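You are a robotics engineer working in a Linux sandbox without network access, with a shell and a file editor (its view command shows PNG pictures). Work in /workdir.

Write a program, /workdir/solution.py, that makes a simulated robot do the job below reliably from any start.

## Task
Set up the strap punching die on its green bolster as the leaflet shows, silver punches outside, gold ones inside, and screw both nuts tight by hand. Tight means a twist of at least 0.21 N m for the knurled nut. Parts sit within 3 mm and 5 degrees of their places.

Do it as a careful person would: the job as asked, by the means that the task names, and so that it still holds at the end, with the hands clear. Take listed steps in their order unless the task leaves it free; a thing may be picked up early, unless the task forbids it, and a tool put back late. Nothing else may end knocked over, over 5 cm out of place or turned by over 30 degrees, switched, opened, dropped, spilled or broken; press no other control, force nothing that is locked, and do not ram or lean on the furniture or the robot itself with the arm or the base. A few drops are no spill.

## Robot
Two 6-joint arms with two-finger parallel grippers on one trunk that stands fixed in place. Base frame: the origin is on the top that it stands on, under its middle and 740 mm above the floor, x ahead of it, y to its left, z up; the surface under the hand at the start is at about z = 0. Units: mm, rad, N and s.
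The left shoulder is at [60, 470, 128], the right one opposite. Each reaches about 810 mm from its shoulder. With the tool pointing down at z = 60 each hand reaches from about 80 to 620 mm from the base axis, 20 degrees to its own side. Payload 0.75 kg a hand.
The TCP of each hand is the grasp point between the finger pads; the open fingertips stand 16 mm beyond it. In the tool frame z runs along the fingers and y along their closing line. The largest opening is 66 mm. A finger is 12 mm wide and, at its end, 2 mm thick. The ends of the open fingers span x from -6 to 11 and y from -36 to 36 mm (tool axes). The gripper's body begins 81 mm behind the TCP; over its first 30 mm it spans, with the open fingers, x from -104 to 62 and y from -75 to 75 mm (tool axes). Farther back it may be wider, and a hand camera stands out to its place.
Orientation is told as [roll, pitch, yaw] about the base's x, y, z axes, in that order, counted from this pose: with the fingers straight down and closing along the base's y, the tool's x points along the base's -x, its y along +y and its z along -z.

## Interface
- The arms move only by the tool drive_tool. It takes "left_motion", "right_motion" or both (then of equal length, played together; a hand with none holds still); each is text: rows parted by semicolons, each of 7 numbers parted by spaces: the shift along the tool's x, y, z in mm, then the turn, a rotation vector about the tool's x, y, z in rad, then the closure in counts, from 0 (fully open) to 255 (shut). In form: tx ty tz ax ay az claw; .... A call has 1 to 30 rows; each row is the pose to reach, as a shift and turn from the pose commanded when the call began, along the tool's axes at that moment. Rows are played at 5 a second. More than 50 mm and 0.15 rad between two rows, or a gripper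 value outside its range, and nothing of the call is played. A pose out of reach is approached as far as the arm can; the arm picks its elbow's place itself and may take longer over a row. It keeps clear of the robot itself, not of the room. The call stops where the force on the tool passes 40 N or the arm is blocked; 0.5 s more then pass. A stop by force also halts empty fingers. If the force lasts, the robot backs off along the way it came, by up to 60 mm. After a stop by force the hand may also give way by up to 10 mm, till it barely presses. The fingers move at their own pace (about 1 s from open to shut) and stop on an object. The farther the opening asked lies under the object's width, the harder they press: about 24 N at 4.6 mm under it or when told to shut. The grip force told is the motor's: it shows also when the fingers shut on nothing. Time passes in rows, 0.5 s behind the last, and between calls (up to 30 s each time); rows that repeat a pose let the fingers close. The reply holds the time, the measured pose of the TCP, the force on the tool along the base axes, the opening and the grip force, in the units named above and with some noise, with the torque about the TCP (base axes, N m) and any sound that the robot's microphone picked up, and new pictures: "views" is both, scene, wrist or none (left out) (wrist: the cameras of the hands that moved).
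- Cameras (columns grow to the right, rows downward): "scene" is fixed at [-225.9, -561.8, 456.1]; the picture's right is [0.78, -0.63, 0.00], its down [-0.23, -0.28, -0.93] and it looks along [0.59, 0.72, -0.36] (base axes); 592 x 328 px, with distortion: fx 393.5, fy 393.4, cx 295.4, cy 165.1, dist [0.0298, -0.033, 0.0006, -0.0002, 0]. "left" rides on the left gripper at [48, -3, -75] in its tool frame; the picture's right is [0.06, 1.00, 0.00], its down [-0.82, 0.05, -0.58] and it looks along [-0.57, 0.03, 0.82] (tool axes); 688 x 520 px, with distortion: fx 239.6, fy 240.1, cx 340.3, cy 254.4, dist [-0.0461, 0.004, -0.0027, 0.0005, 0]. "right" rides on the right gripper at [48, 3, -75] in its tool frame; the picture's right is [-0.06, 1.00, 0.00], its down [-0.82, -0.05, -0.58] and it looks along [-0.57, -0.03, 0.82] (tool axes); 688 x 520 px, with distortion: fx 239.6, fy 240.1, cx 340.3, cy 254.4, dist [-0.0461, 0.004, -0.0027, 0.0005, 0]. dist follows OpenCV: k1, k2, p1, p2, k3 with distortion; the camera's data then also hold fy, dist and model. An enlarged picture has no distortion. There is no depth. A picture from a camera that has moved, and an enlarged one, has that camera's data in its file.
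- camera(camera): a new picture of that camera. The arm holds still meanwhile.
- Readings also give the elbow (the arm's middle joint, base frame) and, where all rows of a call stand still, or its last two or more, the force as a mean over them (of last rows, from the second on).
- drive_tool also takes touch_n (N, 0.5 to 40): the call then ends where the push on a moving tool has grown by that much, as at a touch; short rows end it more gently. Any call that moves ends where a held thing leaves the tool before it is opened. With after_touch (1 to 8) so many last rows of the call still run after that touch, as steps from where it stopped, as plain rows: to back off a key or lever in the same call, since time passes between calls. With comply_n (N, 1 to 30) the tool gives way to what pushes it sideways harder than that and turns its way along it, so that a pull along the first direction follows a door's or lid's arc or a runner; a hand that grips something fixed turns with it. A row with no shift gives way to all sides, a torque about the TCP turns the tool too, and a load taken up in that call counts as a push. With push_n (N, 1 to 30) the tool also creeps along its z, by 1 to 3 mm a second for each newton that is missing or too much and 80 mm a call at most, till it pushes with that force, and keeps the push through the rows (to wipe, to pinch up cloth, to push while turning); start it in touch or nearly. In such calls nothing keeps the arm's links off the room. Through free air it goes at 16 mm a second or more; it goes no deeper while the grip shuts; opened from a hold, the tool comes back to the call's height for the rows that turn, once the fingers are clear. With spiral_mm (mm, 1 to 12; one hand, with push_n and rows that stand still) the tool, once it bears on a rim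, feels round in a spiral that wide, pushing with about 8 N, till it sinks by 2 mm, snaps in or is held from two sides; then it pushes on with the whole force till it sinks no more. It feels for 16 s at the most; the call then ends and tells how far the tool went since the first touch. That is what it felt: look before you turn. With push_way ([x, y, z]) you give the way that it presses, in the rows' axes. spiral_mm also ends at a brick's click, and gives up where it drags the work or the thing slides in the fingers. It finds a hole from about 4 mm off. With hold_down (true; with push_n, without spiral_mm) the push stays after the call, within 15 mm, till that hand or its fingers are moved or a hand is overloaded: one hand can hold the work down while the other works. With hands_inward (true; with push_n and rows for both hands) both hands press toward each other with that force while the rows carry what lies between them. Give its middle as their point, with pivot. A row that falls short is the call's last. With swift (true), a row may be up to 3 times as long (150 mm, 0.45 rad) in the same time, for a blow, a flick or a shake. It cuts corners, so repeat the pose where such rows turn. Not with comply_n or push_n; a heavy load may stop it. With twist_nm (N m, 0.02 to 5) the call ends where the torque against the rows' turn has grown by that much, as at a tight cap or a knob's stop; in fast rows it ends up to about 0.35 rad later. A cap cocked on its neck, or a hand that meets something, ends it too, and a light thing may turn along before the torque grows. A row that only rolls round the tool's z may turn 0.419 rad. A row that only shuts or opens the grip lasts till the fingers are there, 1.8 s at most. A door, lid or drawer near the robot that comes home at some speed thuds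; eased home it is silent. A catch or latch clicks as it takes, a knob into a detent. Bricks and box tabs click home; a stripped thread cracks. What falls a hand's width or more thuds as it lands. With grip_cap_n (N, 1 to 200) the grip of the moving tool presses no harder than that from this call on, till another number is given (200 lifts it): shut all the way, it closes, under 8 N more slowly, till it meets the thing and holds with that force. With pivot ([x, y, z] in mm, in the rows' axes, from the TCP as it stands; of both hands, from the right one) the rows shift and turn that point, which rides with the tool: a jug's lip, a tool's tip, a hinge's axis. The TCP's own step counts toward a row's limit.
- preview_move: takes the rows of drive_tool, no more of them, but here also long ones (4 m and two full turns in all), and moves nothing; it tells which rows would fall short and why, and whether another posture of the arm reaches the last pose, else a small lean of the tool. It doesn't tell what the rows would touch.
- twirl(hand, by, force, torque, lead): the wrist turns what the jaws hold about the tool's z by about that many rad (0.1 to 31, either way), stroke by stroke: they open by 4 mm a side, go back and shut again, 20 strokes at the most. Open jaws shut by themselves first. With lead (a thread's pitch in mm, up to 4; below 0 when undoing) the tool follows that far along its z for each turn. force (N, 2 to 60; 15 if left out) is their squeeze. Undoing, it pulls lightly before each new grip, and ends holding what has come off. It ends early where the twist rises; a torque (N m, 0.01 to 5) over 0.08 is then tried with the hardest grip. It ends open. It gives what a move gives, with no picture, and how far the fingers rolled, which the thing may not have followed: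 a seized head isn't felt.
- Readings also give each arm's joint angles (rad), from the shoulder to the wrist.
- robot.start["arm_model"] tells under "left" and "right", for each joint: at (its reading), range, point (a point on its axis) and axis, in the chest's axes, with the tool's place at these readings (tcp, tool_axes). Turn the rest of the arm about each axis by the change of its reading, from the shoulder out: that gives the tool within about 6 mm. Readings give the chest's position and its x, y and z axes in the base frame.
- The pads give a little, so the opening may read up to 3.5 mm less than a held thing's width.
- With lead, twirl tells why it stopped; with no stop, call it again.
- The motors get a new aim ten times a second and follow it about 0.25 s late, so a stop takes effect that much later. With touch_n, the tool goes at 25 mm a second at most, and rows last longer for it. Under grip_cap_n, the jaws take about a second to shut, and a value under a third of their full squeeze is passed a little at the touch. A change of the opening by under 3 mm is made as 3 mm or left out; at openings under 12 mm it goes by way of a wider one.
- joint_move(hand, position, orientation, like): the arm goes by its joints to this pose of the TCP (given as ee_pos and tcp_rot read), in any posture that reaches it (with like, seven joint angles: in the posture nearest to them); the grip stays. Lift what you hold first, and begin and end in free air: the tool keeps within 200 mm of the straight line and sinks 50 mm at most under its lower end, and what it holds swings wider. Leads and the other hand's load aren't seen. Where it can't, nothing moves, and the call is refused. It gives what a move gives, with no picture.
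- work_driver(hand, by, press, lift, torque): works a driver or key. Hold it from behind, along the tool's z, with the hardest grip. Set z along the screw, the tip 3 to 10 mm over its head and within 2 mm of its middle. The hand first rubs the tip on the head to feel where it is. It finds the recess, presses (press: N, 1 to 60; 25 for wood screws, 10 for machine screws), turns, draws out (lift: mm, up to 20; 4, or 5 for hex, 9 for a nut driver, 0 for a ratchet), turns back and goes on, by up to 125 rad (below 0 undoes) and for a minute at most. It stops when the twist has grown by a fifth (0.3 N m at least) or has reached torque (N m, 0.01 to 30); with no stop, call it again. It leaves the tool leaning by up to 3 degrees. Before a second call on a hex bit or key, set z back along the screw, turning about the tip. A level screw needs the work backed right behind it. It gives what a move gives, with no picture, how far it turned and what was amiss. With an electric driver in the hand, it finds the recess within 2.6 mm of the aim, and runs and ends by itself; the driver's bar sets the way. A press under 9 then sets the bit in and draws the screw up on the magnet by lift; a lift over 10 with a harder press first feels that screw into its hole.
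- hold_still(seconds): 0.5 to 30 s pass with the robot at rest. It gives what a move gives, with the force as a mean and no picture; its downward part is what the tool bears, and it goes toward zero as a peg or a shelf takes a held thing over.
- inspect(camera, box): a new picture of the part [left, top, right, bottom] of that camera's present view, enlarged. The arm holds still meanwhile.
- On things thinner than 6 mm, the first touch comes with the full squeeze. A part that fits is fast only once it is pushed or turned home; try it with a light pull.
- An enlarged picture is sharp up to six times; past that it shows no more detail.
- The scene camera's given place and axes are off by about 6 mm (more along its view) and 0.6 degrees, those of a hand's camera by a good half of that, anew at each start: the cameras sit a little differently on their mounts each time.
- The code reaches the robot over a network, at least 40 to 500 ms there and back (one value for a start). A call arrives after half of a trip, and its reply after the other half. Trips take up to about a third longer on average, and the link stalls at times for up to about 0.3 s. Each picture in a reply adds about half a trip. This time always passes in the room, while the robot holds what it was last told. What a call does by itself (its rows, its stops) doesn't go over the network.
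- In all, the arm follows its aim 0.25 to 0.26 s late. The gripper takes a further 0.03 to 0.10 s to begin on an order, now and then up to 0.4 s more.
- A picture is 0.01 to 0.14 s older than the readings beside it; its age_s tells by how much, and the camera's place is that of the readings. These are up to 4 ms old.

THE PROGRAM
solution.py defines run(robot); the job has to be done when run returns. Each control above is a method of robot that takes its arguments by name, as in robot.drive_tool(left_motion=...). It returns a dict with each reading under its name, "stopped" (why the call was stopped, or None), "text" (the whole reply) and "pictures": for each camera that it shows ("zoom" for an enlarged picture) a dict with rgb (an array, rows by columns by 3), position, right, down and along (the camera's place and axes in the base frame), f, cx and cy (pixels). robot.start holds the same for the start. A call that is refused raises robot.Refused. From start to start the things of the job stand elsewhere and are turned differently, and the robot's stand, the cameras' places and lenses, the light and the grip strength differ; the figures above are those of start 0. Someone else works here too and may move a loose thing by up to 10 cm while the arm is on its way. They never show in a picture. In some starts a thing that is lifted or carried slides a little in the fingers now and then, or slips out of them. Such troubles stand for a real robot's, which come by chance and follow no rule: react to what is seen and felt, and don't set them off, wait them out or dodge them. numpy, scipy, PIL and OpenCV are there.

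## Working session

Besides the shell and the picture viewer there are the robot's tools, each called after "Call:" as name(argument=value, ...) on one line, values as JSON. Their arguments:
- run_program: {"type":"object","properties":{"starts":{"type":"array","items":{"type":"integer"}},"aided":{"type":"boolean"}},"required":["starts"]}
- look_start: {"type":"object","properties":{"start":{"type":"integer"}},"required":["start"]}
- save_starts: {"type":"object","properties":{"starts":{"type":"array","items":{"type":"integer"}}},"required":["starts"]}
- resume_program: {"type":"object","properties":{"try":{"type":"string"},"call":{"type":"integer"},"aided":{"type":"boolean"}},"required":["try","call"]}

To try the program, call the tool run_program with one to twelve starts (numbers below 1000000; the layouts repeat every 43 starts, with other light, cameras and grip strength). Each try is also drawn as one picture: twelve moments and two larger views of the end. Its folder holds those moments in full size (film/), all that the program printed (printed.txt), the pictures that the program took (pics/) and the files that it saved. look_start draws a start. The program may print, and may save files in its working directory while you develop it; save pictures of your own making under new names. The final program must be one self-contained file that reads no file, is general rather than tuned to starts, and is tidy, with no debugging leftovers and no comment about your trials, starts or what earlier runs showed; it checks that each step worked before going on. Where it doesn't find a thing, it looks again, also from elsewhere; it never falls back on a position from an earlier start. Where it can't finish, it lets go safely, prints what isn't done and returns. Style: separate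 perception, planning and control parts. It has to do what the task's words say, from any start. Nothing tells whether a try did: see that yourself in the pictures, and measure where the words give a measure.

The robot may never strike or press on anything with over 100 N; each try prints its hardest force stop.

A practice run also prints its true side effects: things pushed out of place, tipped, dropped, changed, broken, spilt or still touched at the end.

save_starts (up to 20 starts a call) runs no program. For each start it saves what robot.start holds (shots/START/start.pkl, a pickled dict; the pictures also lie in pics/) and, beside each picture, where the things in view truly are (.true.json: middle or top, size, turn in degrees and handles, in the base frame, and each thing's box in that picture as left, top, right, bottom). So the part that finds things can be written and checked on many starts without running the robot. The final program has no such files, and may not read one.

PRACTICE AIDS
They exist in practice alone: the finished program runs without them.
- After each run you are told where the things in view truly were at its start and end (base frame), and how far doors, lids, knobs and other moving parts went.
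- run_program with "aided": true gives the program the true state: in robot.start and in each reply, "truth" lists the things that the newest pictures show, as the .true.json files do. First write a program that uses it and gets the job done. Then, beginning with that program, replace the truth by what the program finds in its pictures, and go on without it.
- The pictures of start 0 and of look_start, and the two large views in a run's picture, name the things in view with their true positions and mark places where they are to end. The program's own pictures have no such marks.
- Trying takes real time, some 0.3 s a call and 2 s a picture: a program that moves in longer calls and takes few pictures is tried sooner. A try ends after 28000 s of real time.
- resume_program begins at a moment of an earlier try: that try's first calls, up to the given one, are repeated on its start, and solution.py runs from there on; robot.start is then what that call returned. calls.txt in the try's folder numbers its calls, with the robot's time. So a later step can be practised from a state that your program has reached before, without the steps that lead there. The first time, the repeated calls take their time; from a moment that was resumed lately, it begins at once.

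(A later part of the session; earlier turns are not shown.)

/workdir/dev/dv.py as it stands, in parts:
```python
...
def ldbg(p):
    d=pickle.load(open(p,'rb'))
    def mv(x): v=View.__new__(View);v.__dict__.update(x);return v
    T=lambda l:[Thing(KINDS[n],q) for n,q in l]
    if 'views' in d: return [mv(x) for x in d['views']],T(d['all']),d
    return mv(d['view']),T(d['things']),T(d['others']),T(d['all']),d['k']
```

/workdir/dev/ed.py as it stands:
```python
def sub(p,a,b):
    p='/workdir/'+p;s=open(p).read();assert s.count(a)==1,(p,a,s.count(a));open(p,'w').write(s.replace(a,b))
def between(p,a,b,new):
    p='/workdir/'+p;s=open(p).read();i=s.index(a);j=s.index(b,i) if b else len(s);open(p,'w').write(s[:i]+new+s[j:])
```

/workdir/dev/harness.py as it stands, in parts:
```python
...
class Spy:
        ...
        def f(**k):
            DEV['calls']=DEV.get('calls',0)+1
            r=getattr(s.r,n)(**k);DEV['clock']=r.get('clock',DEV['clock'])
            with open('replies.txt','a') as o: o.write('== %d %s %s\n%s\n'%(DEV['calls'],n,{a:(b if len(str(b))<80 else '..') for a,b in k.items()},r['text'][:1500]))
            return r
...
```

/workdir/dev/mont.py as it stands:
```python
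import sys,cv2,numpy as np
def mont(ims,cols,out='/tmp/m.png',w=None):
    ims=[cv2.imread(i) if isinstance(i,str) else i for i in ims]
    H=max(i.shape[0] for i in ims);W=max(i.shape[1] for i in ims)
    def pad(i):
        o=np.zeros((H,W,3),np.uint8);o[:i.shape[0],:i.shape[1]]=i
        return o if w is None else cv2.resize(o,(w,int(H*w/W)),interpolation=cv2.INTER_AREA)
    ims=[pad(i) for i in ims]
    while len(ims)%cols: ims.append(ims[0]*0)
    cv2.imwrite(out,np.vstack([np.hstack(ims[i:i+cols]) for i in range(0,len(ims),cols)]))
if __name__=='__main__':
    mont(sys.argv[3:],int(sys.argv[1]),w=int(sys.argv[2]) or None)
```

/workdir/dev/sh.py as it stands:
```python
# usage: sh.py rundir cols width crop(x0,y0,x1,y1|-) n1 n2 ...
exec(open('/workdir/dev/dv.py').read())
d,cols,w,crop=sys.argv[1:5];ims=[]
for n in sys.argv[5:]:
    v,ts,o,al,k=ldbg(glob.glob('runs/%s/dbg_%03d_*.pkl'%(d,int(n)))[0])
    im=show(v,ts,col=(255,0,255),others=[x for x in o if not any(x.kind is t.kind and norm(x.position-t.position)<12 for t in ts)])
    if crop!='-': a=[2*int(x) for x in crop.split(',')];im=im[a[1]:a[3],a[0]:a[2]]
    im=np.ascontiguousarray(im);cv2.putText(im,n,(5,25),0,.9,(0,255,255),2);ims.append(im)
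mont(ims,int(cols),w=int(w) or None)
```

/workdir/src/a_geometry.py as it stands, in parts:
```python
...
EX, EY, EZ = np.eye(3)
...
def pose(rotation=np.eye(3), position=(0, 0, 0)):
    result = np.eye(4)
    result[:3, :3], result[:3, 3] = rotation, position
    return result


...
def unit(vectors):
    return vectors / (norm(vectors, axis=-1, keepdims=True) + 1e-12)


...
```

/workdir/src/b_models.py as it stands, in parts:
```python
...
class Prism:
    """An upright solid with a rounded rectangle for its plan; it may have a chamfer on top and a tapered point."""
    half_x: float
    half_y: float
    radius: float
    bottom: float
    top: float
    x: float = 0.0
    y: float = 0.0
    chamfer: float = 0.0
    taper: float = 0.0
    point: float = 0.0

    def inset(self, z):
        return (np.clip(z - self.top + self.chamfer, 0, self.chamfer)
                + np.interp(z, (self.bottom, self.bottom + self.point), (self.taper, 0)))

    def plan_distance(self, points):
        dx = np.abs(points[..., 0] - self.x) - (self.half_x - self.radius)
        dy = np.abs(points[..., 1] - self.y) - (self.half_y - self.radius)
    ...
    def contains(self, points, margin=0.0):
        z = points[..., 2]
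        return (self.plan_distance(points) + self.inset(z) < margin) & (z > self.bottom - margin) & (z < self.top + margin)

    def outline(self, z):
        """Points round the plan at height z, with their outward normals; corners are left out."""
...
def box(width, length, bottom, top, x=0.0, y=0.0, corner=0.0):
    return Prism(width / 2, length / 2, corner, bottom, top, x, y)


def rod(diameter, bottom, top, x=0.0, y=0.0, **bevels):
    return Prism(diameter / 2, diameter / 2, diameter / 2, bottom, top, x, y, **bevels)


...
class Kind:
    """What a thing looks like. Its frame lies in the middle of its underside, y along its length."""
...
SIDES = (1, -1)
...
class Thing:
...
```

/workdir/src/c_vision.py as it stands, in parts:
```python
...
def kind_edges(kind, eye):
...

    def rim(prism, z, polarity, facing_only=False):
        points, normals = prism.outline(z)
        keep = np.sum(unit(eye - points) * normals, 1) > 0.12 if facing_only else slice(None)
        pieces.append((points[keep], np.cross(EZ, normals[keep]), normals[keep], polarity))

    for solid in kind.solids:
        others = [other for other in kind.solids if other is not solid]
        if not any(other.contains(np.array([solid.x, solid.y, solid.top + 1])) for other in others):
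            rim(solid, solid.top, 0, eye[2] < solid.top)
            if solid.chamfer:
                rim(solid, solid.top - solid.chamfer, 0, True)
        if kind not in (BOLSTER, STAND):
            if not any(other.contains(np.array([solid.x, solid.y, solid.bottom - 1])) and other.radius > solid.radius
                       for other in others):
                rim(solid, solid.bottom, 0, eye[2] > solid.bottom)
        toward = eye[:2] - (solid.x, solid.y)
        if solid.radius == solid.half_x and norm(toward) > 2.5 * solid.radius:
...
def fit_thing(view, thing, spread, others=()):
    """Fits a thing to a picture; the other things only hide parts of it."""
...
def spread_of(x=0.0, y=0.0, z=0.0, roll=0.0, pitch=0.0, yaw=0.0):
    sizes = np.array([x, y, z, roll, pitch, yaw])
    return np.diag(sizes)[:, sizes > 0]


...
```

```bash
cd /workdir; ls runs | tail -14; free -m; for s in 1 4 5; do echo "== $s"; grep -v " slot \| found " runs/014_start$s/trace.txt | cut -c1-170 | awk '/ plan /{n++} {a[NR]=$0} END{for(i=(NR>22?NR-22:1);i<=NR-8;i++)print a[i]}'; done
```

```text
012_start2
013_start2
014_start0
014_start1
014_start10
014_start11
014_start13
014_start18
014_start3
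014_start4
014_start5
014_start6
014_start7
014_start9
               total        used        free      shared  buff/cache   available
Mem:            3984         286        3792          13          60        3698
Swap:              0           0           0
== 1
46 c102 t267 pick support=0.68 moved=[0.15 0.5  0.  ]
47 c105 t272 pick support=0.74 moved=[0.12 0.07 0.  ]
48 c106 t274 down miss=[0.29 0.56 1.15]
49 c107 t274 pick support=0.74 moved=[0.31 0.32 0.  ]
50 c108 t276 grip opening=14.60 miss=[-0.71  0.06  0.24]
51 c111 t278 hand support=0.75 sought=36 hold=None change=[ 0.88  0.24 -1.61 -0.19 -0.08 -0.01]
52 c116 t291 hand support=0.69 sought=36 hold=None change=[ 0.37  0.17 -0.2   0.07  0.34 -0.  ]
53 c116 t291 seat support=0.96 off=[0.18 0.68 0.46]
54 c116 t291 line error=0.94 miss=[-0.75 -0.57  0.05 -0.16  0.04 -0.04] dq=[-1.04  0.44  1.89  0.15 -0.94 -1.86]
55 c119 t296 hand support=0.80 sought=35 hold=None change=[-0.13 -0.03 -0.11 -0.24 -0.33  0.  ]
56 c119 t296 seat support=0.95 off=[0.23 0.7  0.43]
57 c119 t296 line error=0.94 miss=[ 0.19  0.92  0.04  0.63 -0.07  0.06] dq=[ 0.28 -0.27 -2.   -0.55  5.42  1.47]
58 c122 t301 hand support=0.80 sought=35 hold=None change=[ 2.57  0.07 -4.03  0.28 -6.61  0.  ]
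59 c122 t301 seat support=0.92 off=[-0.02  0.72  0.48]
60 c122 t301 setback what=the gauge peg sits too askew in the hand
== 4
40 c103 t265 grip opening=39.00 miss=[-0.87 -0.9   0.37]
41 c105 t267 hand support=1.00 sought=80 hold=None change=[-0.15 -0.25 -1.81 -0.16 -0.62  0.12]
42 c105 t267 setback what=the cutting pad sits too askew in the hand
43 c108 t271 hand support=1.00 sought=80 hold=None change=[ 0.02  0.31  0.44 -0.13 -0.05 -0.1 ]
44 c110 t274 hand support=0.99 sought=80 hold=None change=[ 0.35 -0.07  0.34 -0.12  0.15  0.06]
45 c113 t281 plan kind=cutting pad y=0 cost=1.60 to=[315.66  38.27  18.  ] drag=False how=('left', 0)
46 c115 t283 pick support=0.89 moved=[ 0.58 -0.48  0.  ]
47 c118 t289 pick support=0.84 moved=[-0.27  0.31  0.  ]
48 c119 t292 down miss=[-0.95  0.21  0.29]
49 c120 t292 pick support=0.53 moved=[-0.14 -0.23  0.  ]
50 c121 t294 grip opening=39.00 miss=[-1.55  0.33 -0.33]
51 c123 t297 hand support=1.00 sought=79 hold=None change=[-0.46 -0.12 -2.04  0.   -0.62 -0.19]
52 c123 t297 setback what=the cutting pad sits too askew in the hand
53 c126 t301 hand support=0.96 sought=79 hold=None change=[ 0.35 -0.13  0.4  -0.12 -0.09  0.09]
54 c128 t303 hand support=1.00 sought=78 hold=None change=[ 0.19  0.32 -0.05 -0.01  0.08 -0.08]
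== 5
40 c105 t268 grip opening=38.90 miss=[-0.67  0.63 -0.54]
41 c107 t270 hand support=1.00 sought=80 hold=None change=[ 0.32  0.14 -0.43  0.2  -0.17  0.11]
42 c107 t270 setback what=the cutting pad sits too askew in the hand
43 c110 t273 hand support=0.94 sought=80 hold=None change=[ 0.05  0.11  0.13  0.14  0.05 -0.06]
44 c112 t276 hand support=1.00 sought=80 hold=None change=[-0.07 -0.05  0.38  0.04  0.01 -0.05]
45 c115 t282 plan kind=cutting pad y=0 cost=0.14 to=[316.17  -6.32  18.  ] drag=False how=('left', 0)
46 c117 t283 pick support=1.00 moved=[-0.53 -0.53  0.  ]
47 c120 t289 pick support=1.00 moved=[0.09 0.31 0.  ]
48 c121 t291 down miss=[ 0.18 -0.56  0.16]
49 c122 t291 pick support=0.99 moved=[0.29 0.36 0.  ]
50 c123 t294 grip opening=38.90 miss=[ 0.08 -0.47 -0.85]
51 c125 t296 hand support=0.97 sought=80 hold=None change=[-0.51  0.09 -0.12  0.12 -0.25 -0.05]
52 c125 t296 setback what=the cutting pad sits too askew in the hand
53 c128 t299 hand support=0.97 sought=80 hold=None change=[0.24 0.18 0.17 0.07 0.04 0.02]
54 c130 t302 hand support=1.00 sought=80 hold=None change=[-0.29 -0.31  0.28  0.02 -0.07 -0.02]
```

```bash
cd /workdir; python3 dev/sh.py 014_start1 3 520 - 49 51 52 55 58 61; grep -v " slot \| found \| seat " runs/014_start7/trace.txt | cut -c1-150 | tail -75
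```

```text
14 c58 t164 survey 
15 c58 t164 plan kind=cutting pad y=0 cost=0.10 to=[311.96  -9.04  18.  ] drag=False how=('right', 0)
16 c63 t213 pick support=0.99 moved=[0.54 0.09 0.  ]
17 c66 t220 pick support=0.97 moved=[ 0.01 -0.88  0.  ]
18 c67 t223 down miss=[0.51 0.36 1.63]
19 c68 t223 pick support=0.73 moved=[ 0.03 -0.15  0.  ]
20 c69 t226 grip opening=38.90 miss=[ 0.51 -0.13  0.43]
21 c70 t229 setback what=the right arm did not arrive: stopped in row 6 (right hand): the held thing left the tool; the commanded pose is now the meas
35 c99 t286 survey 
36 c99 t286 plan kind=cutting pad y=0 cost=0.09 to=[311.96  -9.04  18.  ] drag=False how=('right', 0)
37 c103 t315 pick support=0.89 moved=[0.25 0.9  0.  ]
38 c107 t326 pick support=1.00 moved=[ 0.16 -0.71  0.  ]
39 c108 t329 down miss=[0.37 0.43 2.12]
40 c109 t329 pick support=0.70 moved=[-0.38 -0.23  0.  ]
41 c110 t332 grip opening=38.90 miss=[ 0.57 -0.27  0.63]
42 c112 t334 hand support=0.98 sought=64 hold=None change=[-1.6   0.19  0.14  0.19 -0.33 -0.14]
43 c116 t348 hand support=1.00 sought=64 hold=None change=[0.4  0.12 0.92 0.05 0.23 0.04]
45 c116 t348 line error=1.34 miss=[ 0.44 -1.24  0.02  0.    0.13 -0.03] dq=[ 1.47  0.96 -2.34 -0.95  0.23  0.51]
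46 c118 t353 hand support=1.00 sought=64 hold=None change=[-0.33 -0.26 -0.29  0.04 -0.06 -0.01]
48 c118 t353 line error=1.49 miss=[ 1.47 -0.09  0.02  0.34 -0.13  0.02] dq=[ 2.78  0.12 -2.83 -1.42  5.64  3.56]
49 c120 t358 hand support=1.00 sought=64 hold=None change=[ 0.34 -0.09  0.19 -0.03 -0.01 -0.08]
51 c120 t358 line error=1.41 miss=[-0.42  1.18  0.06 -0.17 -0.08 -0.2 ] dq=[-3.06 -4.04  7.92  2.95 -4.93 -8.37]
52 c122 t363 hand support=1.00 sought=64 hold=None change=[-0.15  0.12  0.11 -0.02  0.   -0.  ]
54 c122 t363 line error=0.36 miss=[-0.19 -0.3   0.04 -0.14 -0.04  0.  ] dq=[-0.81 -3.42 -0.93  2.04 -1.4  -1.73]
55 c124 t366 hand support=1.00 sought=64 hold=None change=[ 0.02  0.2  -0.06 -0.03  0.83 -0.04]
57 c124 t366 depth at=[-0.45 -0.43  0.73] tilt=1.25
58 c124 t366 dip depth=2.07 force=[-6.8, -12.5, 1.4]
59 c126 t369 hand support=1.00 sought=65 hold=None change=[-0.04 -0.22  0.04  0.1  -1.35  0.05]
61 c126 t369 depth at=[-0.15  0.56 -0.85] tilt=0.10
62 c126 t369 dip depth=4.78 force=[-4.4, -8.4, 5.5]
63 c127 t372 home miss=[0.65 1.05 1.92] force=[6.3, 10.9, -2.5]
65 c131 t378 check support=1.00 off=[ 0.57  0.51 -0.74  0.35  0.09  0.02]
66 c131 t378 plan kind=gauge peg y=-40.00 cost=1.00 to=[354.07 -48.93   8.  ] drag=False how=('right', 0)
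67 c133 t384 pick support=0.65 moved=[ 1.07 -2.01  0.  ]
68 c136 t391 pick support=0.65 moved=[-0.33  0.09  0.  ]
69 c137 t394 down miss=[-0.74  1.1   0.46]
70 c138 t394 pick support=0.72 moved=[0.44 0.07 0.  ]
71 c139 t397 grip opening=14.50 miss=[-0.54  1.1  -0.44]
72 c142 t399 hand support=0.71 sought=35 hold=None change=[ 0.77  0.26 -2.11  0.14 -0.69  0.  ]
73 c147 t414 hand support=0.71 sought=35 hold=None change=[ 0.34  0.32  0.05  0.11 -0.05  0.01]
75 c147 t414 line error=0.33 miss=[ 0.22 -0.25  0.05  0.14  0.03  0.01] dq=[ 1.86 -0.49 -2.1  -2.34  2.33  2.66]
76 c150 t418 hand support=0.69 sought=36 hold=None change=[ 0.01 -0.05  1.31 -0.48  0.61 -0.  ]
78 c150 t418 depth at=[-0.43 -0.19  8.5 ] tilt=0.99
79 c150 t418 dip depth=5.50 force=[-5.5, -7.1, 1.6]
80 c151 t421 home miss=[-0.36  0.31  3.3 ] force=[4.0, 5.4, 9.0]
82 c156 t428 check support=0.54 off=[ 0.06 -0.13  2.59 -0.26 -0.32 -0.02]
83 c156 t428 plan kind=gauge peg y=40.00 cost=2.48 to=[353.85  31.07   8.  ] drag=False how=('right', 0)
84 c158 t434 pick support=0.63 moved=[ 0.31 -1.55  0.  ]
85 c163 t449 pick support=0.60 moved=[0.02 0.27 0.  ]
86 c164 t452 down miss=[-0.81  0.42 -0.19]
87 c165 t452 pick support=0.68 moved=[ 0.02 -0.07  0.  ]
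88 c166 t455 grip opening=14.50 miss=[-0.81  0.33 -0.89]
89 c169 t457 hand support=0.77 sought=35 hold=None change=[ 0.73  0.31 -2.13  0.16 -0.55 -0.  ]
90 c175 t474 hand support=0.77 sought=35 hold=None change=[ 0.31 -0.09  1.01  0.31  1.2   0.  ]
92 c175 t474 line error=0.32 miss=[-0.15  0.29  0.03 -0.92  0.83  0.04] dq=[ 1.63 -8.43  2.57 -2.13  0.16  2.28]
93 c178 t478 hand support=0.80 sought=35 hold=None change=[0.16 0.05 0.62 0.05 0.35 0.  ]
95 c178 t478 depth at=[-0.31 -0.13 10.85] tilt=1.65
96 c178 t478 dip depth=3.15 force=[1.8, 3.3, 5.0]
97 c179 t481 home miss=[-0.08  0.3   3.28] force=[12.9, 20.2, 2.6]
99 c184 t488 check support=0.54 off=[ 0.04  0.67  3.02  0.24 -0.26 -0.  ]
100 c184 t488 setback what=the gauge peg is not home yet
101 c184 t488 plan kind=gauge peg y=40.00 cost=1.35 to=[353.85  31.07   8.  ] drag=False how=('left', 0)
102 c190 t512 pick support=0.70 moved=[ 1.08 -0.41  0.  ]
103 c193 t519 pick support=0.71 moved=[0.56 0.12 0.  ]
104 c194 t522 down miss=[ 0.14 -0.85 -0.93]
105 c195 t522 pick support=0.64 moved=[ 0.49 -0.25  0.  ]
106 c196 t525 grip opening=14.50 miss=[ 0.14 -0.46 -2.23]
107 c199 t527 hand support=0.80 sought=35 hold=None change=[-0.24  0.07  0.12 -0.05 -0.06  0.  ]
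108 c206 t551 hand support=0.76 sought=33 hold=None change=[ 2.52  0.26 -3.88 -0.54 -6.26 -0.01]
110 c206 t551 setback what=the gauge peg sits too askew in the hand
111 c210 t557 hand support=0.79 sought=33 hold=None change=[ 0.4   0.11  0.51 -0.11 -0.07 -0.  ]
112 c210 t557 setback what=the gauge peg sits too askew in the hand
113 c214 t562 hand support=0.73 sought=33 hold=None change=[-0.49 -0.27 -0.03 -0.1  -0.17 -0.02]
114 c214 t562 setback what=the gauge peg sits too askew in the hand
```

View /tmp/m.png

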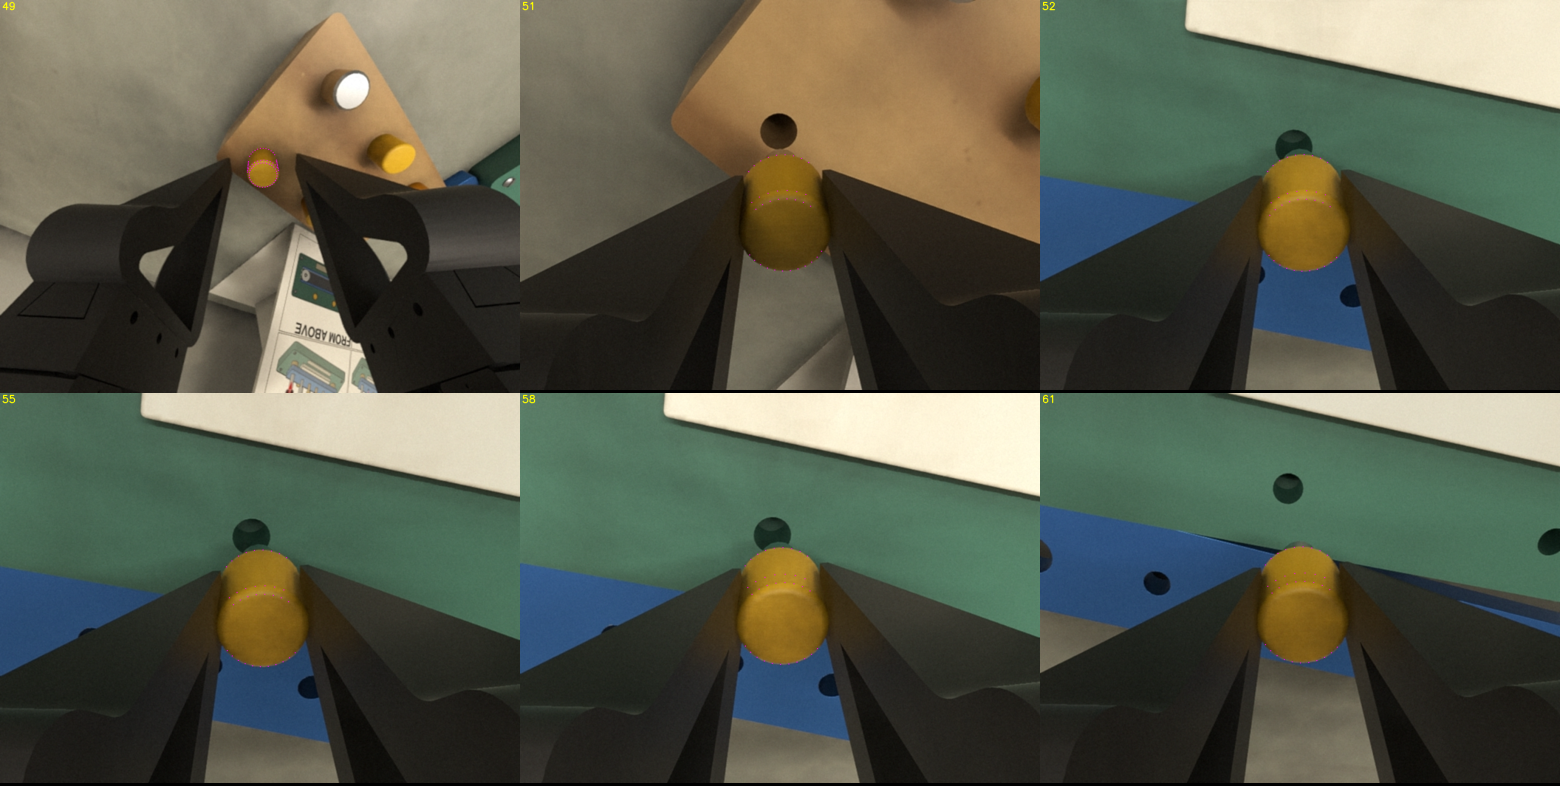

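```bash
cd /workdir; python3 dev/sh.py 014_start1 2 0 260,170,440,380 52 58; cp /tmp/m.png /tmp/m1.png; python3 dev/sh.py 014_start7 4 0 250,130,440,380 73 82 99 108; python3 -c "
import cv2,numpy as np
a=cv2.imread('/tmp/m1.png');b=cv2.imread('/tmp/m.png');a=cv2.resize(a,None,fx=2,fy=2,interpolation=cv2.INTER_CUBIC);w=max(a.shape[1],b.shape[1]);p=lambda x:np.pad(x,((0,0),(0,w-x.shape[1]),(0,0)));cv2.imwrite('/tmp/m.png',np.vstack([p(a),p(b)]))"
```

```text
(no output)
```

View /tmp/m.png

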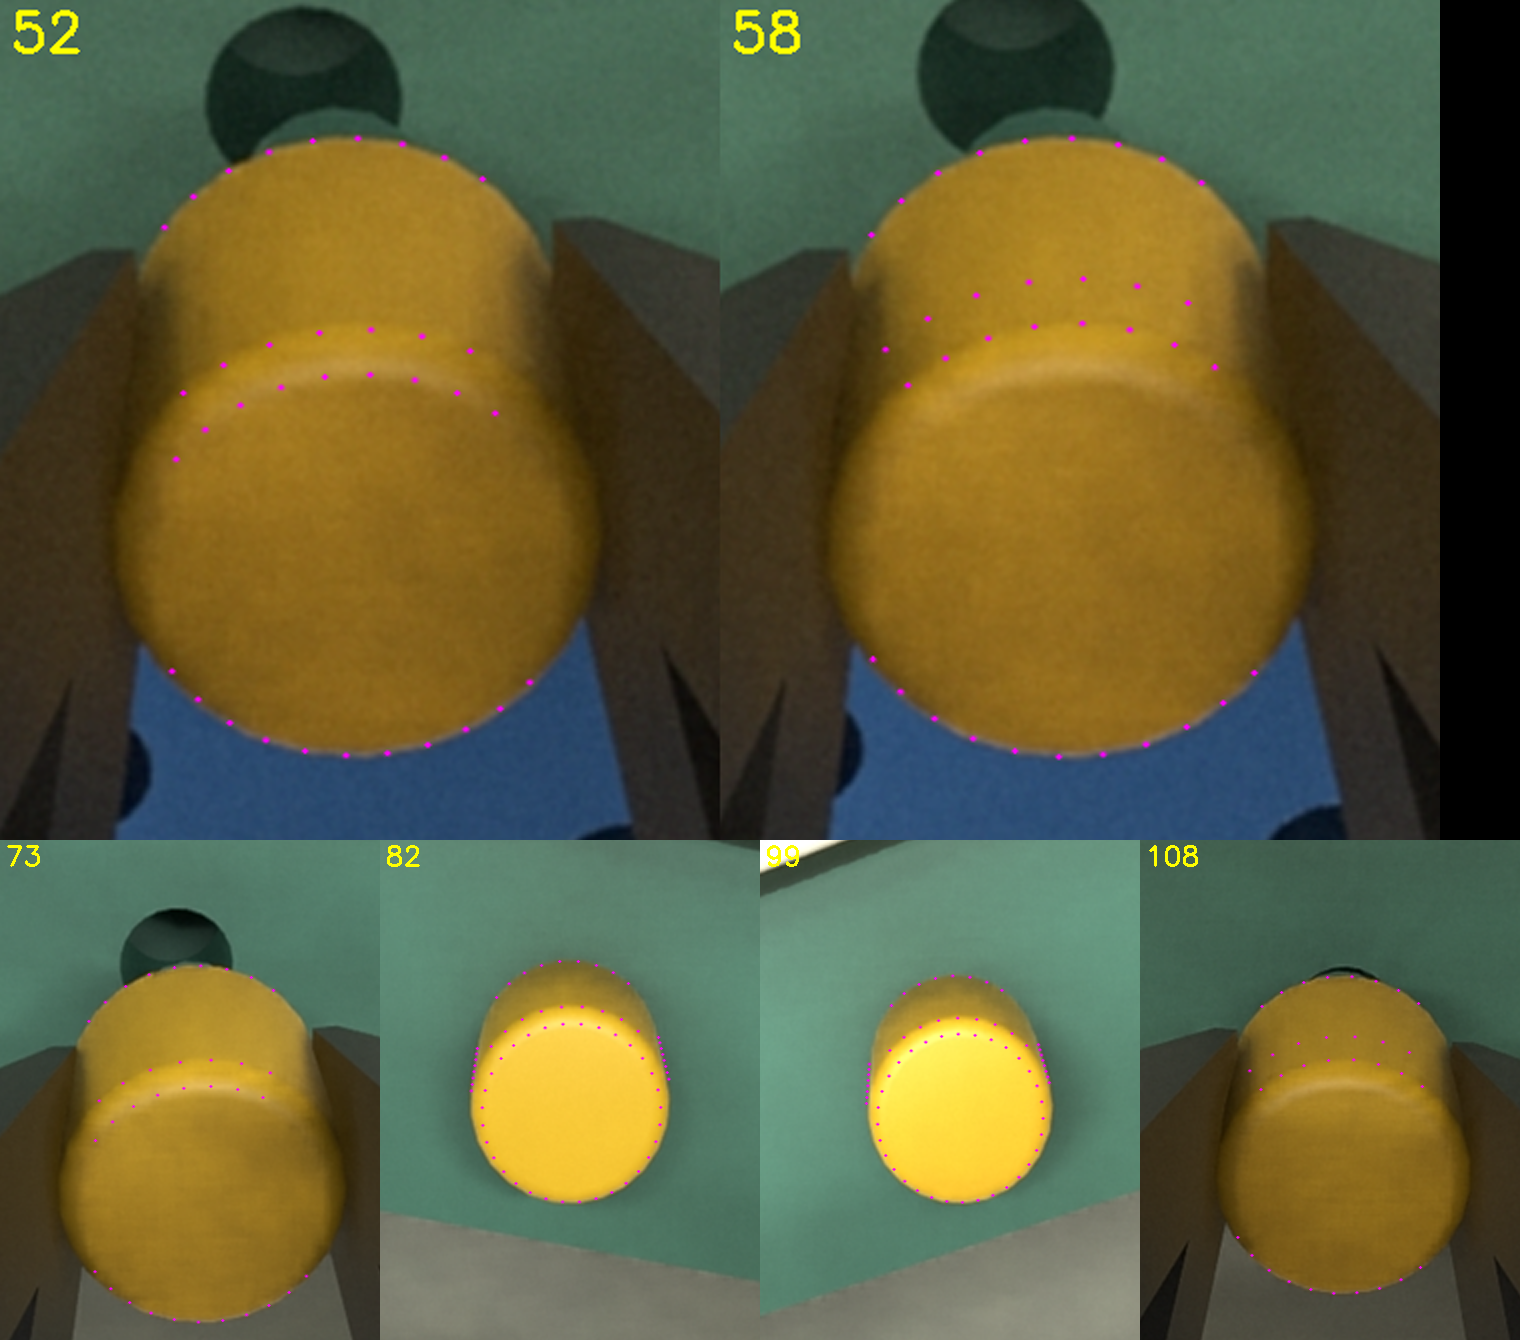

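```bash
cd /workdir; grep -v " slot \| found \| seat \| down \| grip \| depth " runs/014_start18/trace.txt | awk '/ plan /{print;next} / check | dip | home | setback/{print;next} / hand /{h=h" "substr($5,9)} / pick /{h=h" p"substr($5,9)} / line /{h=h" L"substr($5,7)} / dip /{}  / line /{} END{}' | cut -c1-140 | head -80; ls runs/014_start0 runs/014_start3
```

```text
15 c58 t161 plan kind=cutting pad y=0 cost=0.20 to=[306.97  -9.08  18.  ] drag=False how=('right', 0)
31 c81 t276 dip depth=3.41 force=[-2.4, -4.3, 5.6]
32 c82 t278 home miss=[-0.17 -0.3   3.36] force=[7.6, 13.4, 1.8]
34 c86 t283 check support=1.00 off=[ 0.24  0.06 -0.83  0.18  0.08  0.24]
35 c86 t283 plan kind=gauge peg y=-40.00 cost=0.95 to=[349.07 -48.98   8.  ] drag=False how=('right', 0)
48 c106 t322 dip depth=-0.80 force=[-6.3, -8.3, 7.5]
52 c109 t326 dip depth=-0.91 force=[-5.2, -6.9, 12.2]
62 c119 t342 dip depth=3.35 force=[-2.5, -2.9, 1.9]
63 c120 t344 home miss=[-0.09  0.13  4.09] force=[5.2, 8.2, 12.0]
65 c125 t351 check support=0.80 off=[ 0.12 -0.23  1.18  0.27 -0.96 -0.  ]
66 c125 t351 plan kind=gauge peg y=40.00 cost=2.37 to=[348.88  31.02   8.  ] drag=False how=('right', 0)
88 c155 t410 dip depth=4.86 force=[0.6, 0.0, 2.4]
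89 c156 t412 home miss=[0.55 0.13 1.45] force=[13.7, 24.9, 2.1]
91 c161 t418 check support=0.75 off=[ 0.55  0.04  1.92  0.19 -0.9   0.01]
92 c161 t418 plan kind=spacer bush y=88.00 cost=0.41 to=[306.76  78.92  22.  ] drag=False how=('left', 0)
105 c184 t466 dip depth=1.30 force=[-0.8, 0.2, 2.0]
109 c187 t469 dip depth=9.61 force=[-1.4, 2.4, 1.7]
110 c188 t474 home miss=[-0.05 -0.15  3.02] force=[0.7, -1.5, 4.5]
112 c193 t480 check support=0.90 off=[ 0.1   0.06  0.87  0.24  0.17 -0.  ]
113 c193 t480 plan kind=spacer bush y=-88.00 cost=1.15 to=[307.19 -97.08  22.  ] drag=False how=('right', 12)
129 c220 t542 dip depth=5.37 force=[-3.5, -5.3, -0.3]
130 c221 t548 home miss=[0.5  0.43 1.06] force=[1.6, 1.2, 4.6]
132 c226 t555 check support=0.86 off=[-0.45  0.16  0.98 -0.28  0.05 -0.01]
133 c226 t555 plan kind=guide plate y=0 cost=1.01 to=[306.97  -9.08  38.  ] drag=False how=('left', 0)
149 c247 t603 dip depth=2.34 force=[-5.6, 10.7, -3.0]
153 c249 t605 dip depth=8.99 force=[-7.7, 14.9, -6.1]
154 c250 t609 home miss=[-0.32 -0.37  3.29] force=[1.9, -4.4, 3.7]
156 c254 t615 check support=0.98 off=[-0.39  0.4  -0.29 -0.11 -0.05 -0.12]
157 c254 t615 plan kind=gold punch y=16.00 cost=0.38 to=[306.93   6.92  30.  ] drag=False how=('right', 0)
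170 c276 t658 dip depth=4.34 force=[-2.1, -2.6, 2.8]
171 c277 t661 home miss=[0.63 0.84 3.91] force=[6.1, 9.1, 11.5]
173 c282 t667 check support=0.78 off=[ 0.09  0.46  0.18 -0.08  0.27  0.  ]
174 c282 t667 plan kind=gold punch y=-16.00 cost=0.49 to=[307.01 -25.08  30.  ] drag=False how=('right', 0)
187 c301 t701 dip depth=2.01 force=[0.6, 1.8, 4.3]
191 c304 t704 dip depth=7.92 force=[1.7, 2.6, 3.9]
192 c305 t706 home miss=[0.46 0.4  5.43] force=[2.2, 5.2, 3.6]
194 c310 t712 check support=0.83 off=[-0.14  0.34 -0.6  -0.09  0.22  0.  ]
195 c310 t712 plan kind=silver punch y=-48.00 cost=0.09 to=[307.09 -57.08  30.  ] drag=False how=('right', 0)
208 c330 t751 dip depth=5.25 force=[-5.2, -6.6, -0.2]
209 c331 t754 home miss=[ 0.21 -0.83  3.9 ] force=[2.4, 4.6, 11.4]
211 c336 t760 check support=0.90 off=[-0.04 -0.42 -0.18 -0.17  0.01 -0.  ]
212 c336 t760 plan kind=silver punch y=48.00 cost=0.81 to=[306.86  38.92  30.  ] drag=False how=('right', 12)
225 c356 t798 dip depth=5.76 force=[-2.1, -5.5, 1.6]
226 c357 t800 home miss=[0.22 0.46 3.68] force=[2.9, 4.6, 4.0]
228 c362 t806 check support=0.87 off=[ 0.23  0.83  0.45 -0.3   0.14  0.  ]
229 c362 t806 plan kind=die spring y=88.00 cost=0.41 to=[306.76  78.92  50.  ] drag=False how=('left', 0)
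245 c387 t857 dip depth=6.00 force=[-2.8, 2.9, 1.0]
246 c388 t861 home miss=[ 1.08 -1.26  2.33] force=[1.6, -3.0, 10.6]
248 c393 t867 check support=0.90 off=[ 0.95 -0.49  0.13  0.21 -0.03 -0.  ]
249 c393 t867 plan kind=die spring y=-88.00 cost=3.12 to=[307.19 -97.08  50.  ] drag=False how=('left', 24)
254 c400 t879 setback what=the die spring is not where it was
269 c428 t925 setback what=no die spring was found
284 c456 t978 setback what=no die spring was found
299 c484 t1032 setback what=no die spring was found
314 c512 t1085 setback what=no die spring was found
runs/014_start0:
pics
printed.txt
replies.txt
solution.py

runs/014_start3:
pics
printed.txt
replies.txt
solution.py
```

```bash
cd /workdir; cat runs/014_start0/printed.txt | head -5; grep -c "^==" runs/014_start{0,3,6,9,10,11,13}/replies.txt; for s in 0 3 6; do grep "^clock" runs/014_start$s/replies.txt | tail -1; done; sed -n '249,270p' runs/014_start18/trace.txt | grep -v slot| cut -c1-200; ls runs/014_start18/*survey*; python3 dev/sh.py 014_start18 3 520 - 250 251 253
```

```text
runs/014_start0/replies.txt:29
runs/014_start3/replies.txt:58
runs/014_start6/replies.txt:29
runs/014_start9/replies.txt:56
runs/014_start10/replies.txt:58
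runs/014_start11/replies.txt:58
runs/014_start13/replies.txt:57
clock: 44.2
clock: 135.2
clock: 42.7
249 c393 t867 plan kind=die spring y=-88.00 cost=3.12 to=[307.19 -97.08  50.  ] drag=False how=('left', 24)
250 c395 t871 pick support=0.70 moved=[ 1.01 -0.13  0.  ]
251 c398 t877 pick support=0.56 moved=[ 0.03 -0.07  0.  ]
252 c399 t879 down miss=[-0.33 -1.37 -0.05]
253 c400 t879 pick support=0.33 moved=[-0.63  0.35  0.  ]
254 c400 t879 setback what=the die spring is not where it was
255 c428 t925 found kind=punch stand scores=[(0.99, 324, -205), (0.23, 269, -485), (0.21, 351, -620)]
262 c428 t925 found kind=guide plate scores=[]
263 c428 t925 found kind=cutting pad scores=[]
264 c428 t925 found kind=striker bar scores=[(0.75, 397, -152), (0.26, 297, -484), (0.21, 307, -515)]
265 c428 t925 found kind=die spring scores=[(0.97, 441, 250), (0.3, 234, -427), (0.28, 325, -549)]
266 c428 t925 found kind=spacer bush scores=[]
267 c428 t925 found kind=knurled nut scores=[(0.94, 191, -271), (0.89, 205, -137), (0.29, 19, -363), (0.29, 47, -361)]
268 c428 t925 survey 
269 c428 t925 setback what=no die spring was found
270 c456 t978 found kind=punch stand scores=[(0.99, 324, -204), (0.29, 265, -483), (0.21, 517, -616)]
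runs/014_start18/dbg_014_survey.pkl
runs/014_start18/dbg_268_survey.pkl
runs/014_start18/dbg_283_survey.pkl
runs/014_start18/dbg_298_survey.pkl
runs/014_start18/dbg_313_survey.pkl
```

View /tmp/m.png

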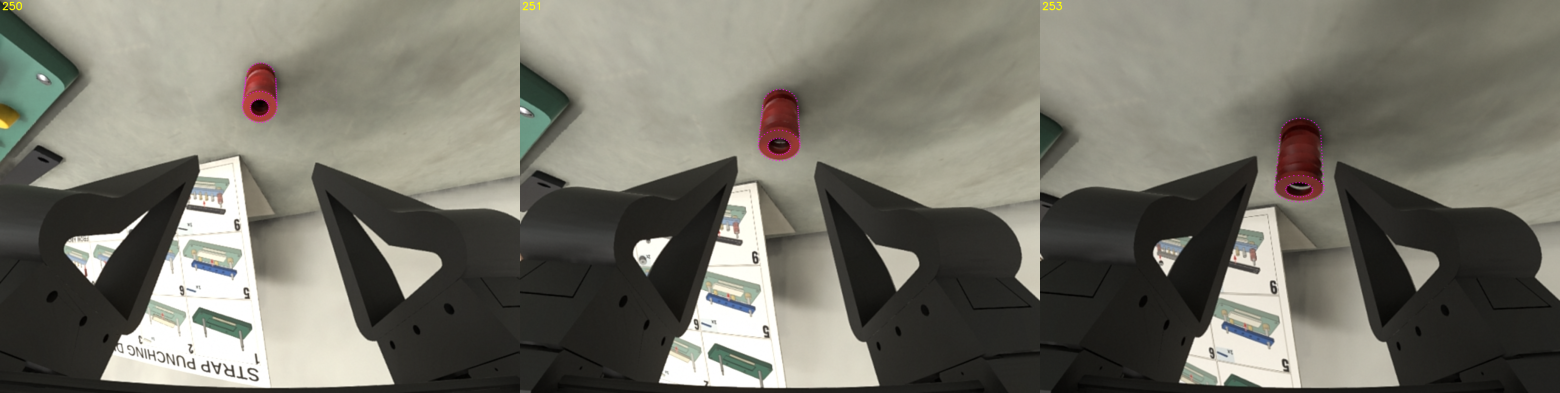

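```bash
cd /workdir; grep " hand \| pick " runs/014_start18/trace.txt | awk '{printf "%s:%s%s ",$1,substr($4,1,1),substr($5,9)}'; python3 dev/sh.py 014_start18 4 0 240,100,450,400 253 235 236 248 98 112 163 218
```

```text
16:p0.91 17:p0.86 19:p0.63 21:h0.99 22:h1.00 25:h1.00 28:h1.00 36:p0.69 37:p0.74 39:p0.76 41:h0.70 42:h0.65 45:h0.67 49:h0.59 53:h0.62 56:h0.59 59:h0.70 67:p0.68 68:p0.76 70:p0.82 72:h0.81 73:h0.68 76:h0.68 79:h0.76 82:h0.76 85:h0.82 93:p0.94 94:p0.90 96:p0.86 98:h0.74 99:h0.75 102:h0.80 106:h0.62 114:p0.91 115:p0.91 117:p0.87 119:h0.68 120:h0.69 123:h0.68 126:h0.70 134:p0.88 135:p0.75 137:p0.67 139:h0.73 140:h0.78 143:h0.81 146:h0.81 150:h0.81 158:p0.66 159:p0.79 161:p0.94 163:h0.89 164:h0.93 167:h0.86 175:p0.92 176:p0.74 178:p0.89 180:h0.89 181:h0.87 184:h0.89 188:h0.85 196:p0.65 197:p0.74 199:p0.91 201:h0.84 202:h0.75 205:h0.85 213:p0.73 214:p0.76 216:p0.91 218:h0.82 219:h0.89 222:h0.91 230:p0.94 231:p0.90 233:p0.69 235:h0.98 236:h0.99 239:h0.97 242:h0.97 250:p0.70 251:p0.56 253:p0.33 
```

View /tmp/m.png

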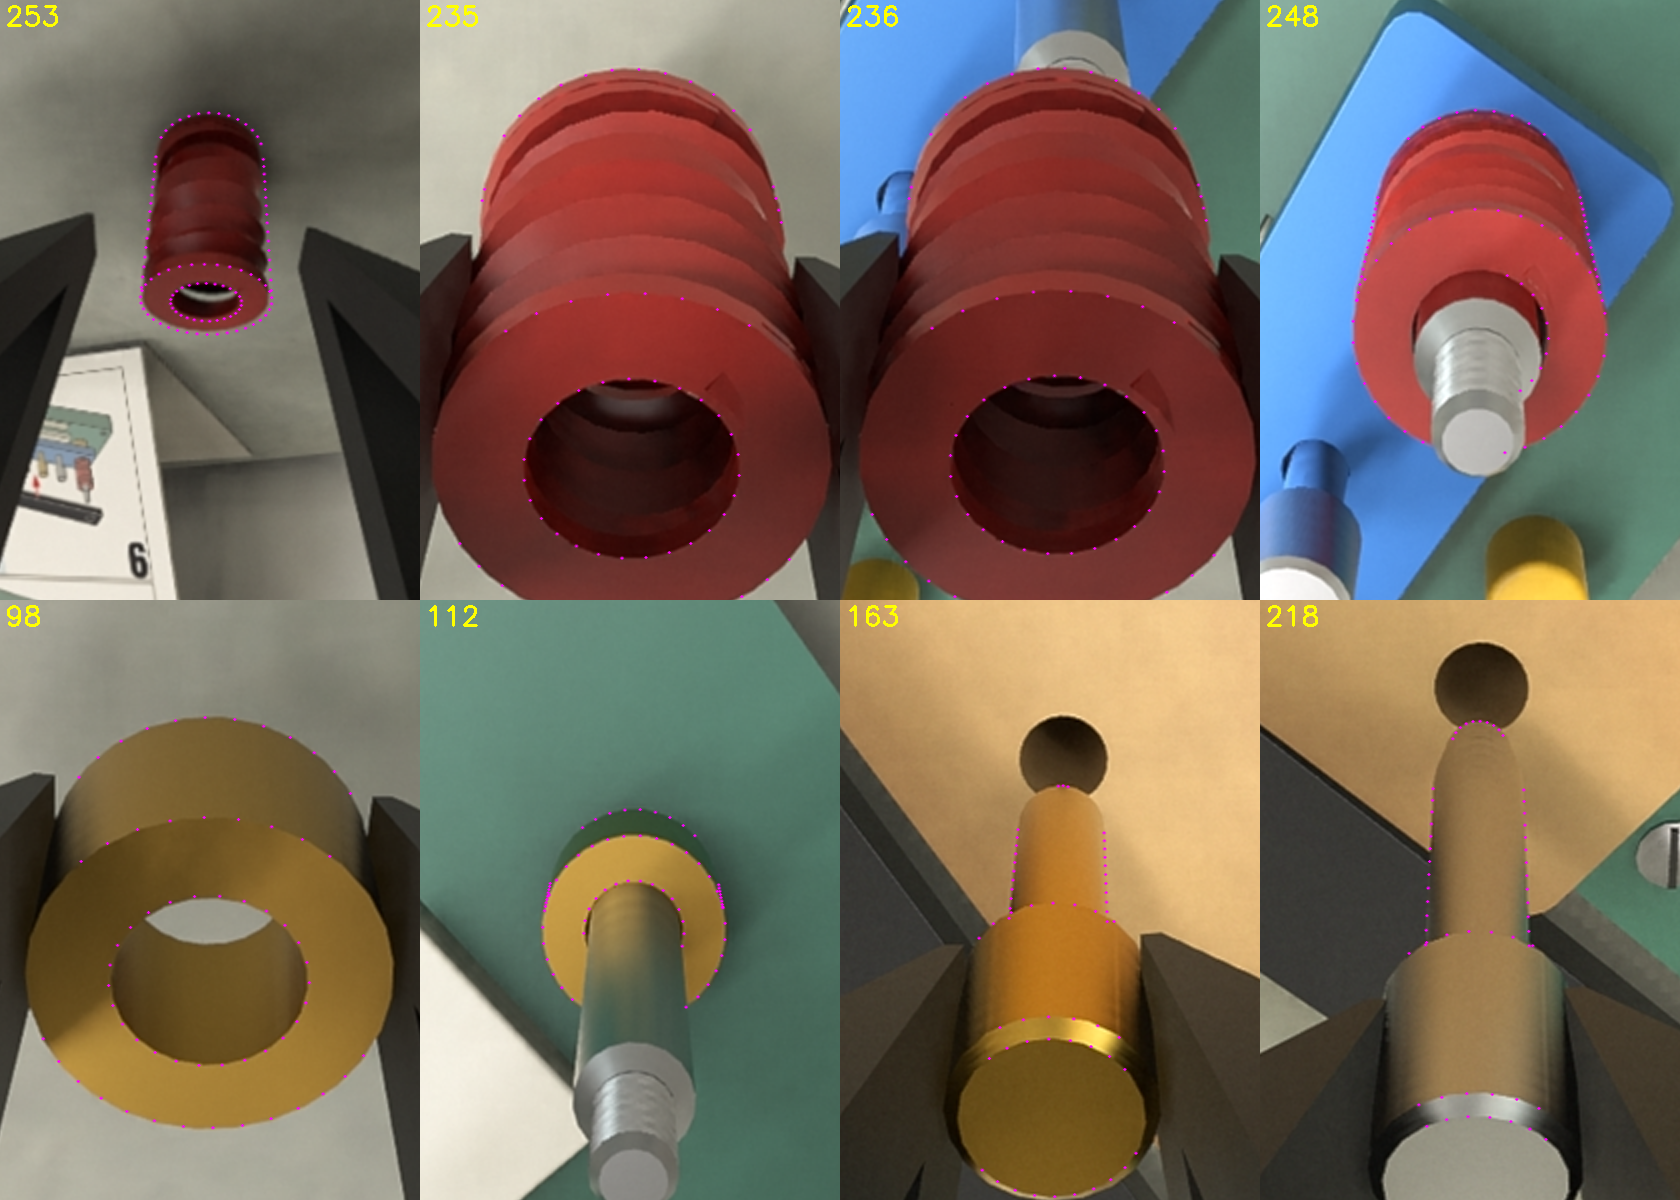

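```bash
cd /workdir; cat > /tmp/e.py <<'E'
exec(open('/workdir/dev/ed.py').read())
sub('src/b_models.py','''it may have a chamfer on top and a tapered point."""''','''it may have a chamfer or fillet and a tapered point."""''')
sub('src/b_models.py','''    chamfer: float = 0.0
''','''    chamfer: float = 0.0
    fillet: float = 0.0
''')
sub('src/b_models.py','''        return (np.clip(z - self.top + self.chamfer, 0, self.chamfer)
''','''        return (np.clip(z - self.top + self.chamfer + self.fillet, 0, self.chamfer + self.fillet)
''')
sub('src/c_vision.py','''        if not any(other.contains(np.array([solid.x, solid.y, solid.top + 1])) for other in others):
''','''        if solid.fillet:
            points, normals = solid.outline(solid.top - solid.fillet)
            sight = unit(eye - points)
            slope = np.clip(np.arctan2(-np.sum(sight * normals, 1), sight[:, 2]), 0, np.pi / 2)[:, None]
            points = points + solid.fillet * (normals * (np.cos(slope) - 1) + EZ * np.sin(slope))
            pieces.append((points, np.cross(EZ, normals), normals, 0))
        elif not any(other.contains(np.array([solid.x, solid.y, solid.top + 1])) for other in others):
''')
E
python3 /tmp/e.py; cat > dev/dims.py <<'E'
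exec(open('/workdir/dev/dv.py').read())
def pics(name,tags,runs='runs/01[0-9]_start*'):
    out=[]
    for tag in tags:
        for p in sorted(glob.glob(runs+'/dbg_*_%s.pkl'%tag)):
            d=pickle.load(open(p,'rb'))
            if d['things'] and d['things'][0][0]==name: out.append((p,)+ldbg(p))
    return out
def score(K,P,spread):
    fs=[fit_thing(v,Thing(K,ts[0].pose),spread,[o for o in al if o.kind is not ts[0].kind]) for p,v,ts,o,al,k in P]
    return fs
E
cat > /tmp/a.py <<'E'
exec(open('/workdir/dev/dims.py').read())
C=pics('gauge peg',['check']);H=pics('gauge peg',['hand'])[::3]
print(len(C),len(H))
for d in(16,16.3):
  for r in(1,1.5,2,2.5):
    for b in (14,):
        K=Kind('p','gold',(rod(d,b,30,fillet=r),rod(7,0,b,taper=1,point=1.5)))
        fs=score(K,C,spread_of(1,1,3,.003,.003));z=[k['off'][2]+(f.pose[2,3]-ts[0].pose[2,3]) for f,(p,v,ts,o,al,k) in zip(fs,C)]
        hs=score(K,H,spread_of(1.5,1,2,.02,.06))
        print(d,r,b,np.array([f.support for f in fs]),np.array(z),np.mean([f.support for f in hs]).round(2))
E
python3 /tmp/a.py
```

```text
4 11
16 1 14 [0.98 0.93 0.96 0.96] [-1.9  -1.83 -0.98 -0.93] 0.87
16 1.5 14 [0.86 0.88 0.86 0.95] [-1.15 -1.04 -0.33 -0.31] 0.88
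16 2 14 [0.81 0.81 0.81 0.86] [-0.37 -0.19  0.26  0.27] 0.87
16 2.5 14 [0.81 0.79 0.79 0.73] [0.28 0.59 0.82 0.74] 0.85
16.3 1 14 [0.96 0.96 0.96 0.96] [-4.16 -4.1  -3.03 -3.18] 0.89
16.3 1.5 14 [0.83 0.81 0.88 0.96] [-3.56 -3.56 -2.54 -2.72] 0.87
16.3 2 14 [0.79 0.81 0.79 0.94] [-3.02 -2.99 -2.05 -2.27] 0.85
16.3 2.5 14 [0.79 0.77 0.7  0.88] [-2.55 -2.43 -1.22 -1.86] 0.84
```

```bash
cd /workdir; sed -i 's/sight\[:, 2\]), 0, np.pi \/ 2)\[:, None\]/sight[:, 2]), SMIN, np.pi \/ 2)[:, None]/' src/c_vision.py; cat > /tmp/a.py <<'E'
exec(open('/workdir/dev/dims.py').read())
C=pics('gauge peg',['check']);H=pics('gauge peg',['hand'])[::2]
for SMIN in(0,.2,.35,.5):
  for r in(1.2,1.5,2):
        K=Kind('p','gold',(rod(16,14,30,fillet=r),rod(7,0,14,taper=1,point=1.5)))
        fs=score(K,C,spread_of(1,1,3,.003,.003));z=[k['off'][2]+(f.pose[2,3]-ts[0].pose[2,3]) for f,(p,v,ts,o,al,k) in zip(fs,C)]
        hs=score(K,H,spread_of(1.5,1,2,.02,.06))
        print(SMIN,r,np.array([f.support for f in fs]),np.array(z),np.mean([f.support for f in hs]).round(2))
SMIN=0
print('bush');B=pics('spacer bush',['hand']);C=pics('spacer bush',['check'])
for D in (23.8,24):
  for d in(12.4,12.6,12.8,13,13.2):
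    K=Kind('p','gold',(rod(D,0,16),),(rod(d,0,16),));print(D,d,np.mean([f.support for f in score(K,B,spread_of(1.5,1,2,.02,.04))]).round(2))
print('plate');B=pics('guide plate',['hand','pick'])
for d in(7.8,8.2,8.6,9,9.4):
  print(d,[np.mean([f.support for f in score(Kind('p','blue',(box(40,208,0,12),),(*(rod(d,0,12,y=s*y) for s in SIDES for y in (16,48)),*(rod(D,0,12,y=s*88) for s in SIDES))),B,spread_of(1,1,1,.005,.005,.005))]).round(2) for D in (12.6,13,13.4)])
E
python3 /tmp/a.py
```

```text
0 1.2 [0.93 0.93 0.96 0.98] [-1.61 -1.52 -0.73 -0.68] 0.89
0 1.5 [0.86 0.88 0.86 0.95] [-1.15 -1.04 -0.33 -0.31] 0.88
0 2 [0.81 0.81 0.81 0.86] [-0.37 -0.19  0.26  0.27] 0.87
0.2 1.2 [0.97 0.95 0.96 0.96] [-1.51 -1.38 -0.65 -0.59] 0.88
0.2 1.5 [0.97 0.97 0.96 0.96] [-1.09 -0.94 -0.28 -0.23] 0.89
0.2 2 [0.95 0.97 0.96 0.96] [-0.37 -0.2   0.26  0.35] 0.89
0.35 1.2 [0.93 0.97 0.95 0.96] [-1.28 -1.09 -0.39 -0.34] 0.88
0.35 1.5 [0.93 0.97 0.95 0.96] [-0.83 -0.61 -0.01  0.09] 0.88
0.35 2 [0.93 0.97 0.95 0.96] [-0.06  0.21  0.67  0.8 ] 0.9
0.5 1.2 [0.95 0.9  0.95 0.95] [-0.85 -0.51  0.06  0.13] 0.89
0.5 1.5 [0.95 0.93 0.95 0.95] [-0.37  0.04  0.55  0.63] 0.91
0.5 2 [0.88 0.9  0.91 0.91] [0.43 0.91 1.35 1.54] 0.92
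bush
23.8 12.4 0.7
23.8 12.6 0.95
23.8 12.8 0.95
23.8 13 0.83
23.8 13.2 0.61
24 12.4 0.63
24 12.6 0.86
24 12.8 0.95
24 13 0.93
24 13.2 0.71
plate
7.8 [np.float64(0.8), np.float64(0.81), np.float64(0.8)]
8.2 [np.float64(0.85), np.float64(0.85), np.float64(0.85)]
8.6 [np.float64(0.89), np.float64(0.89), np.float64(0.88)]
9 [np.float64(0.9), np.float64(0.9), np.float64(0.87)]
9.4 [np.float64(0.71), np.float64(0.71), np.float64(0.66)]
```

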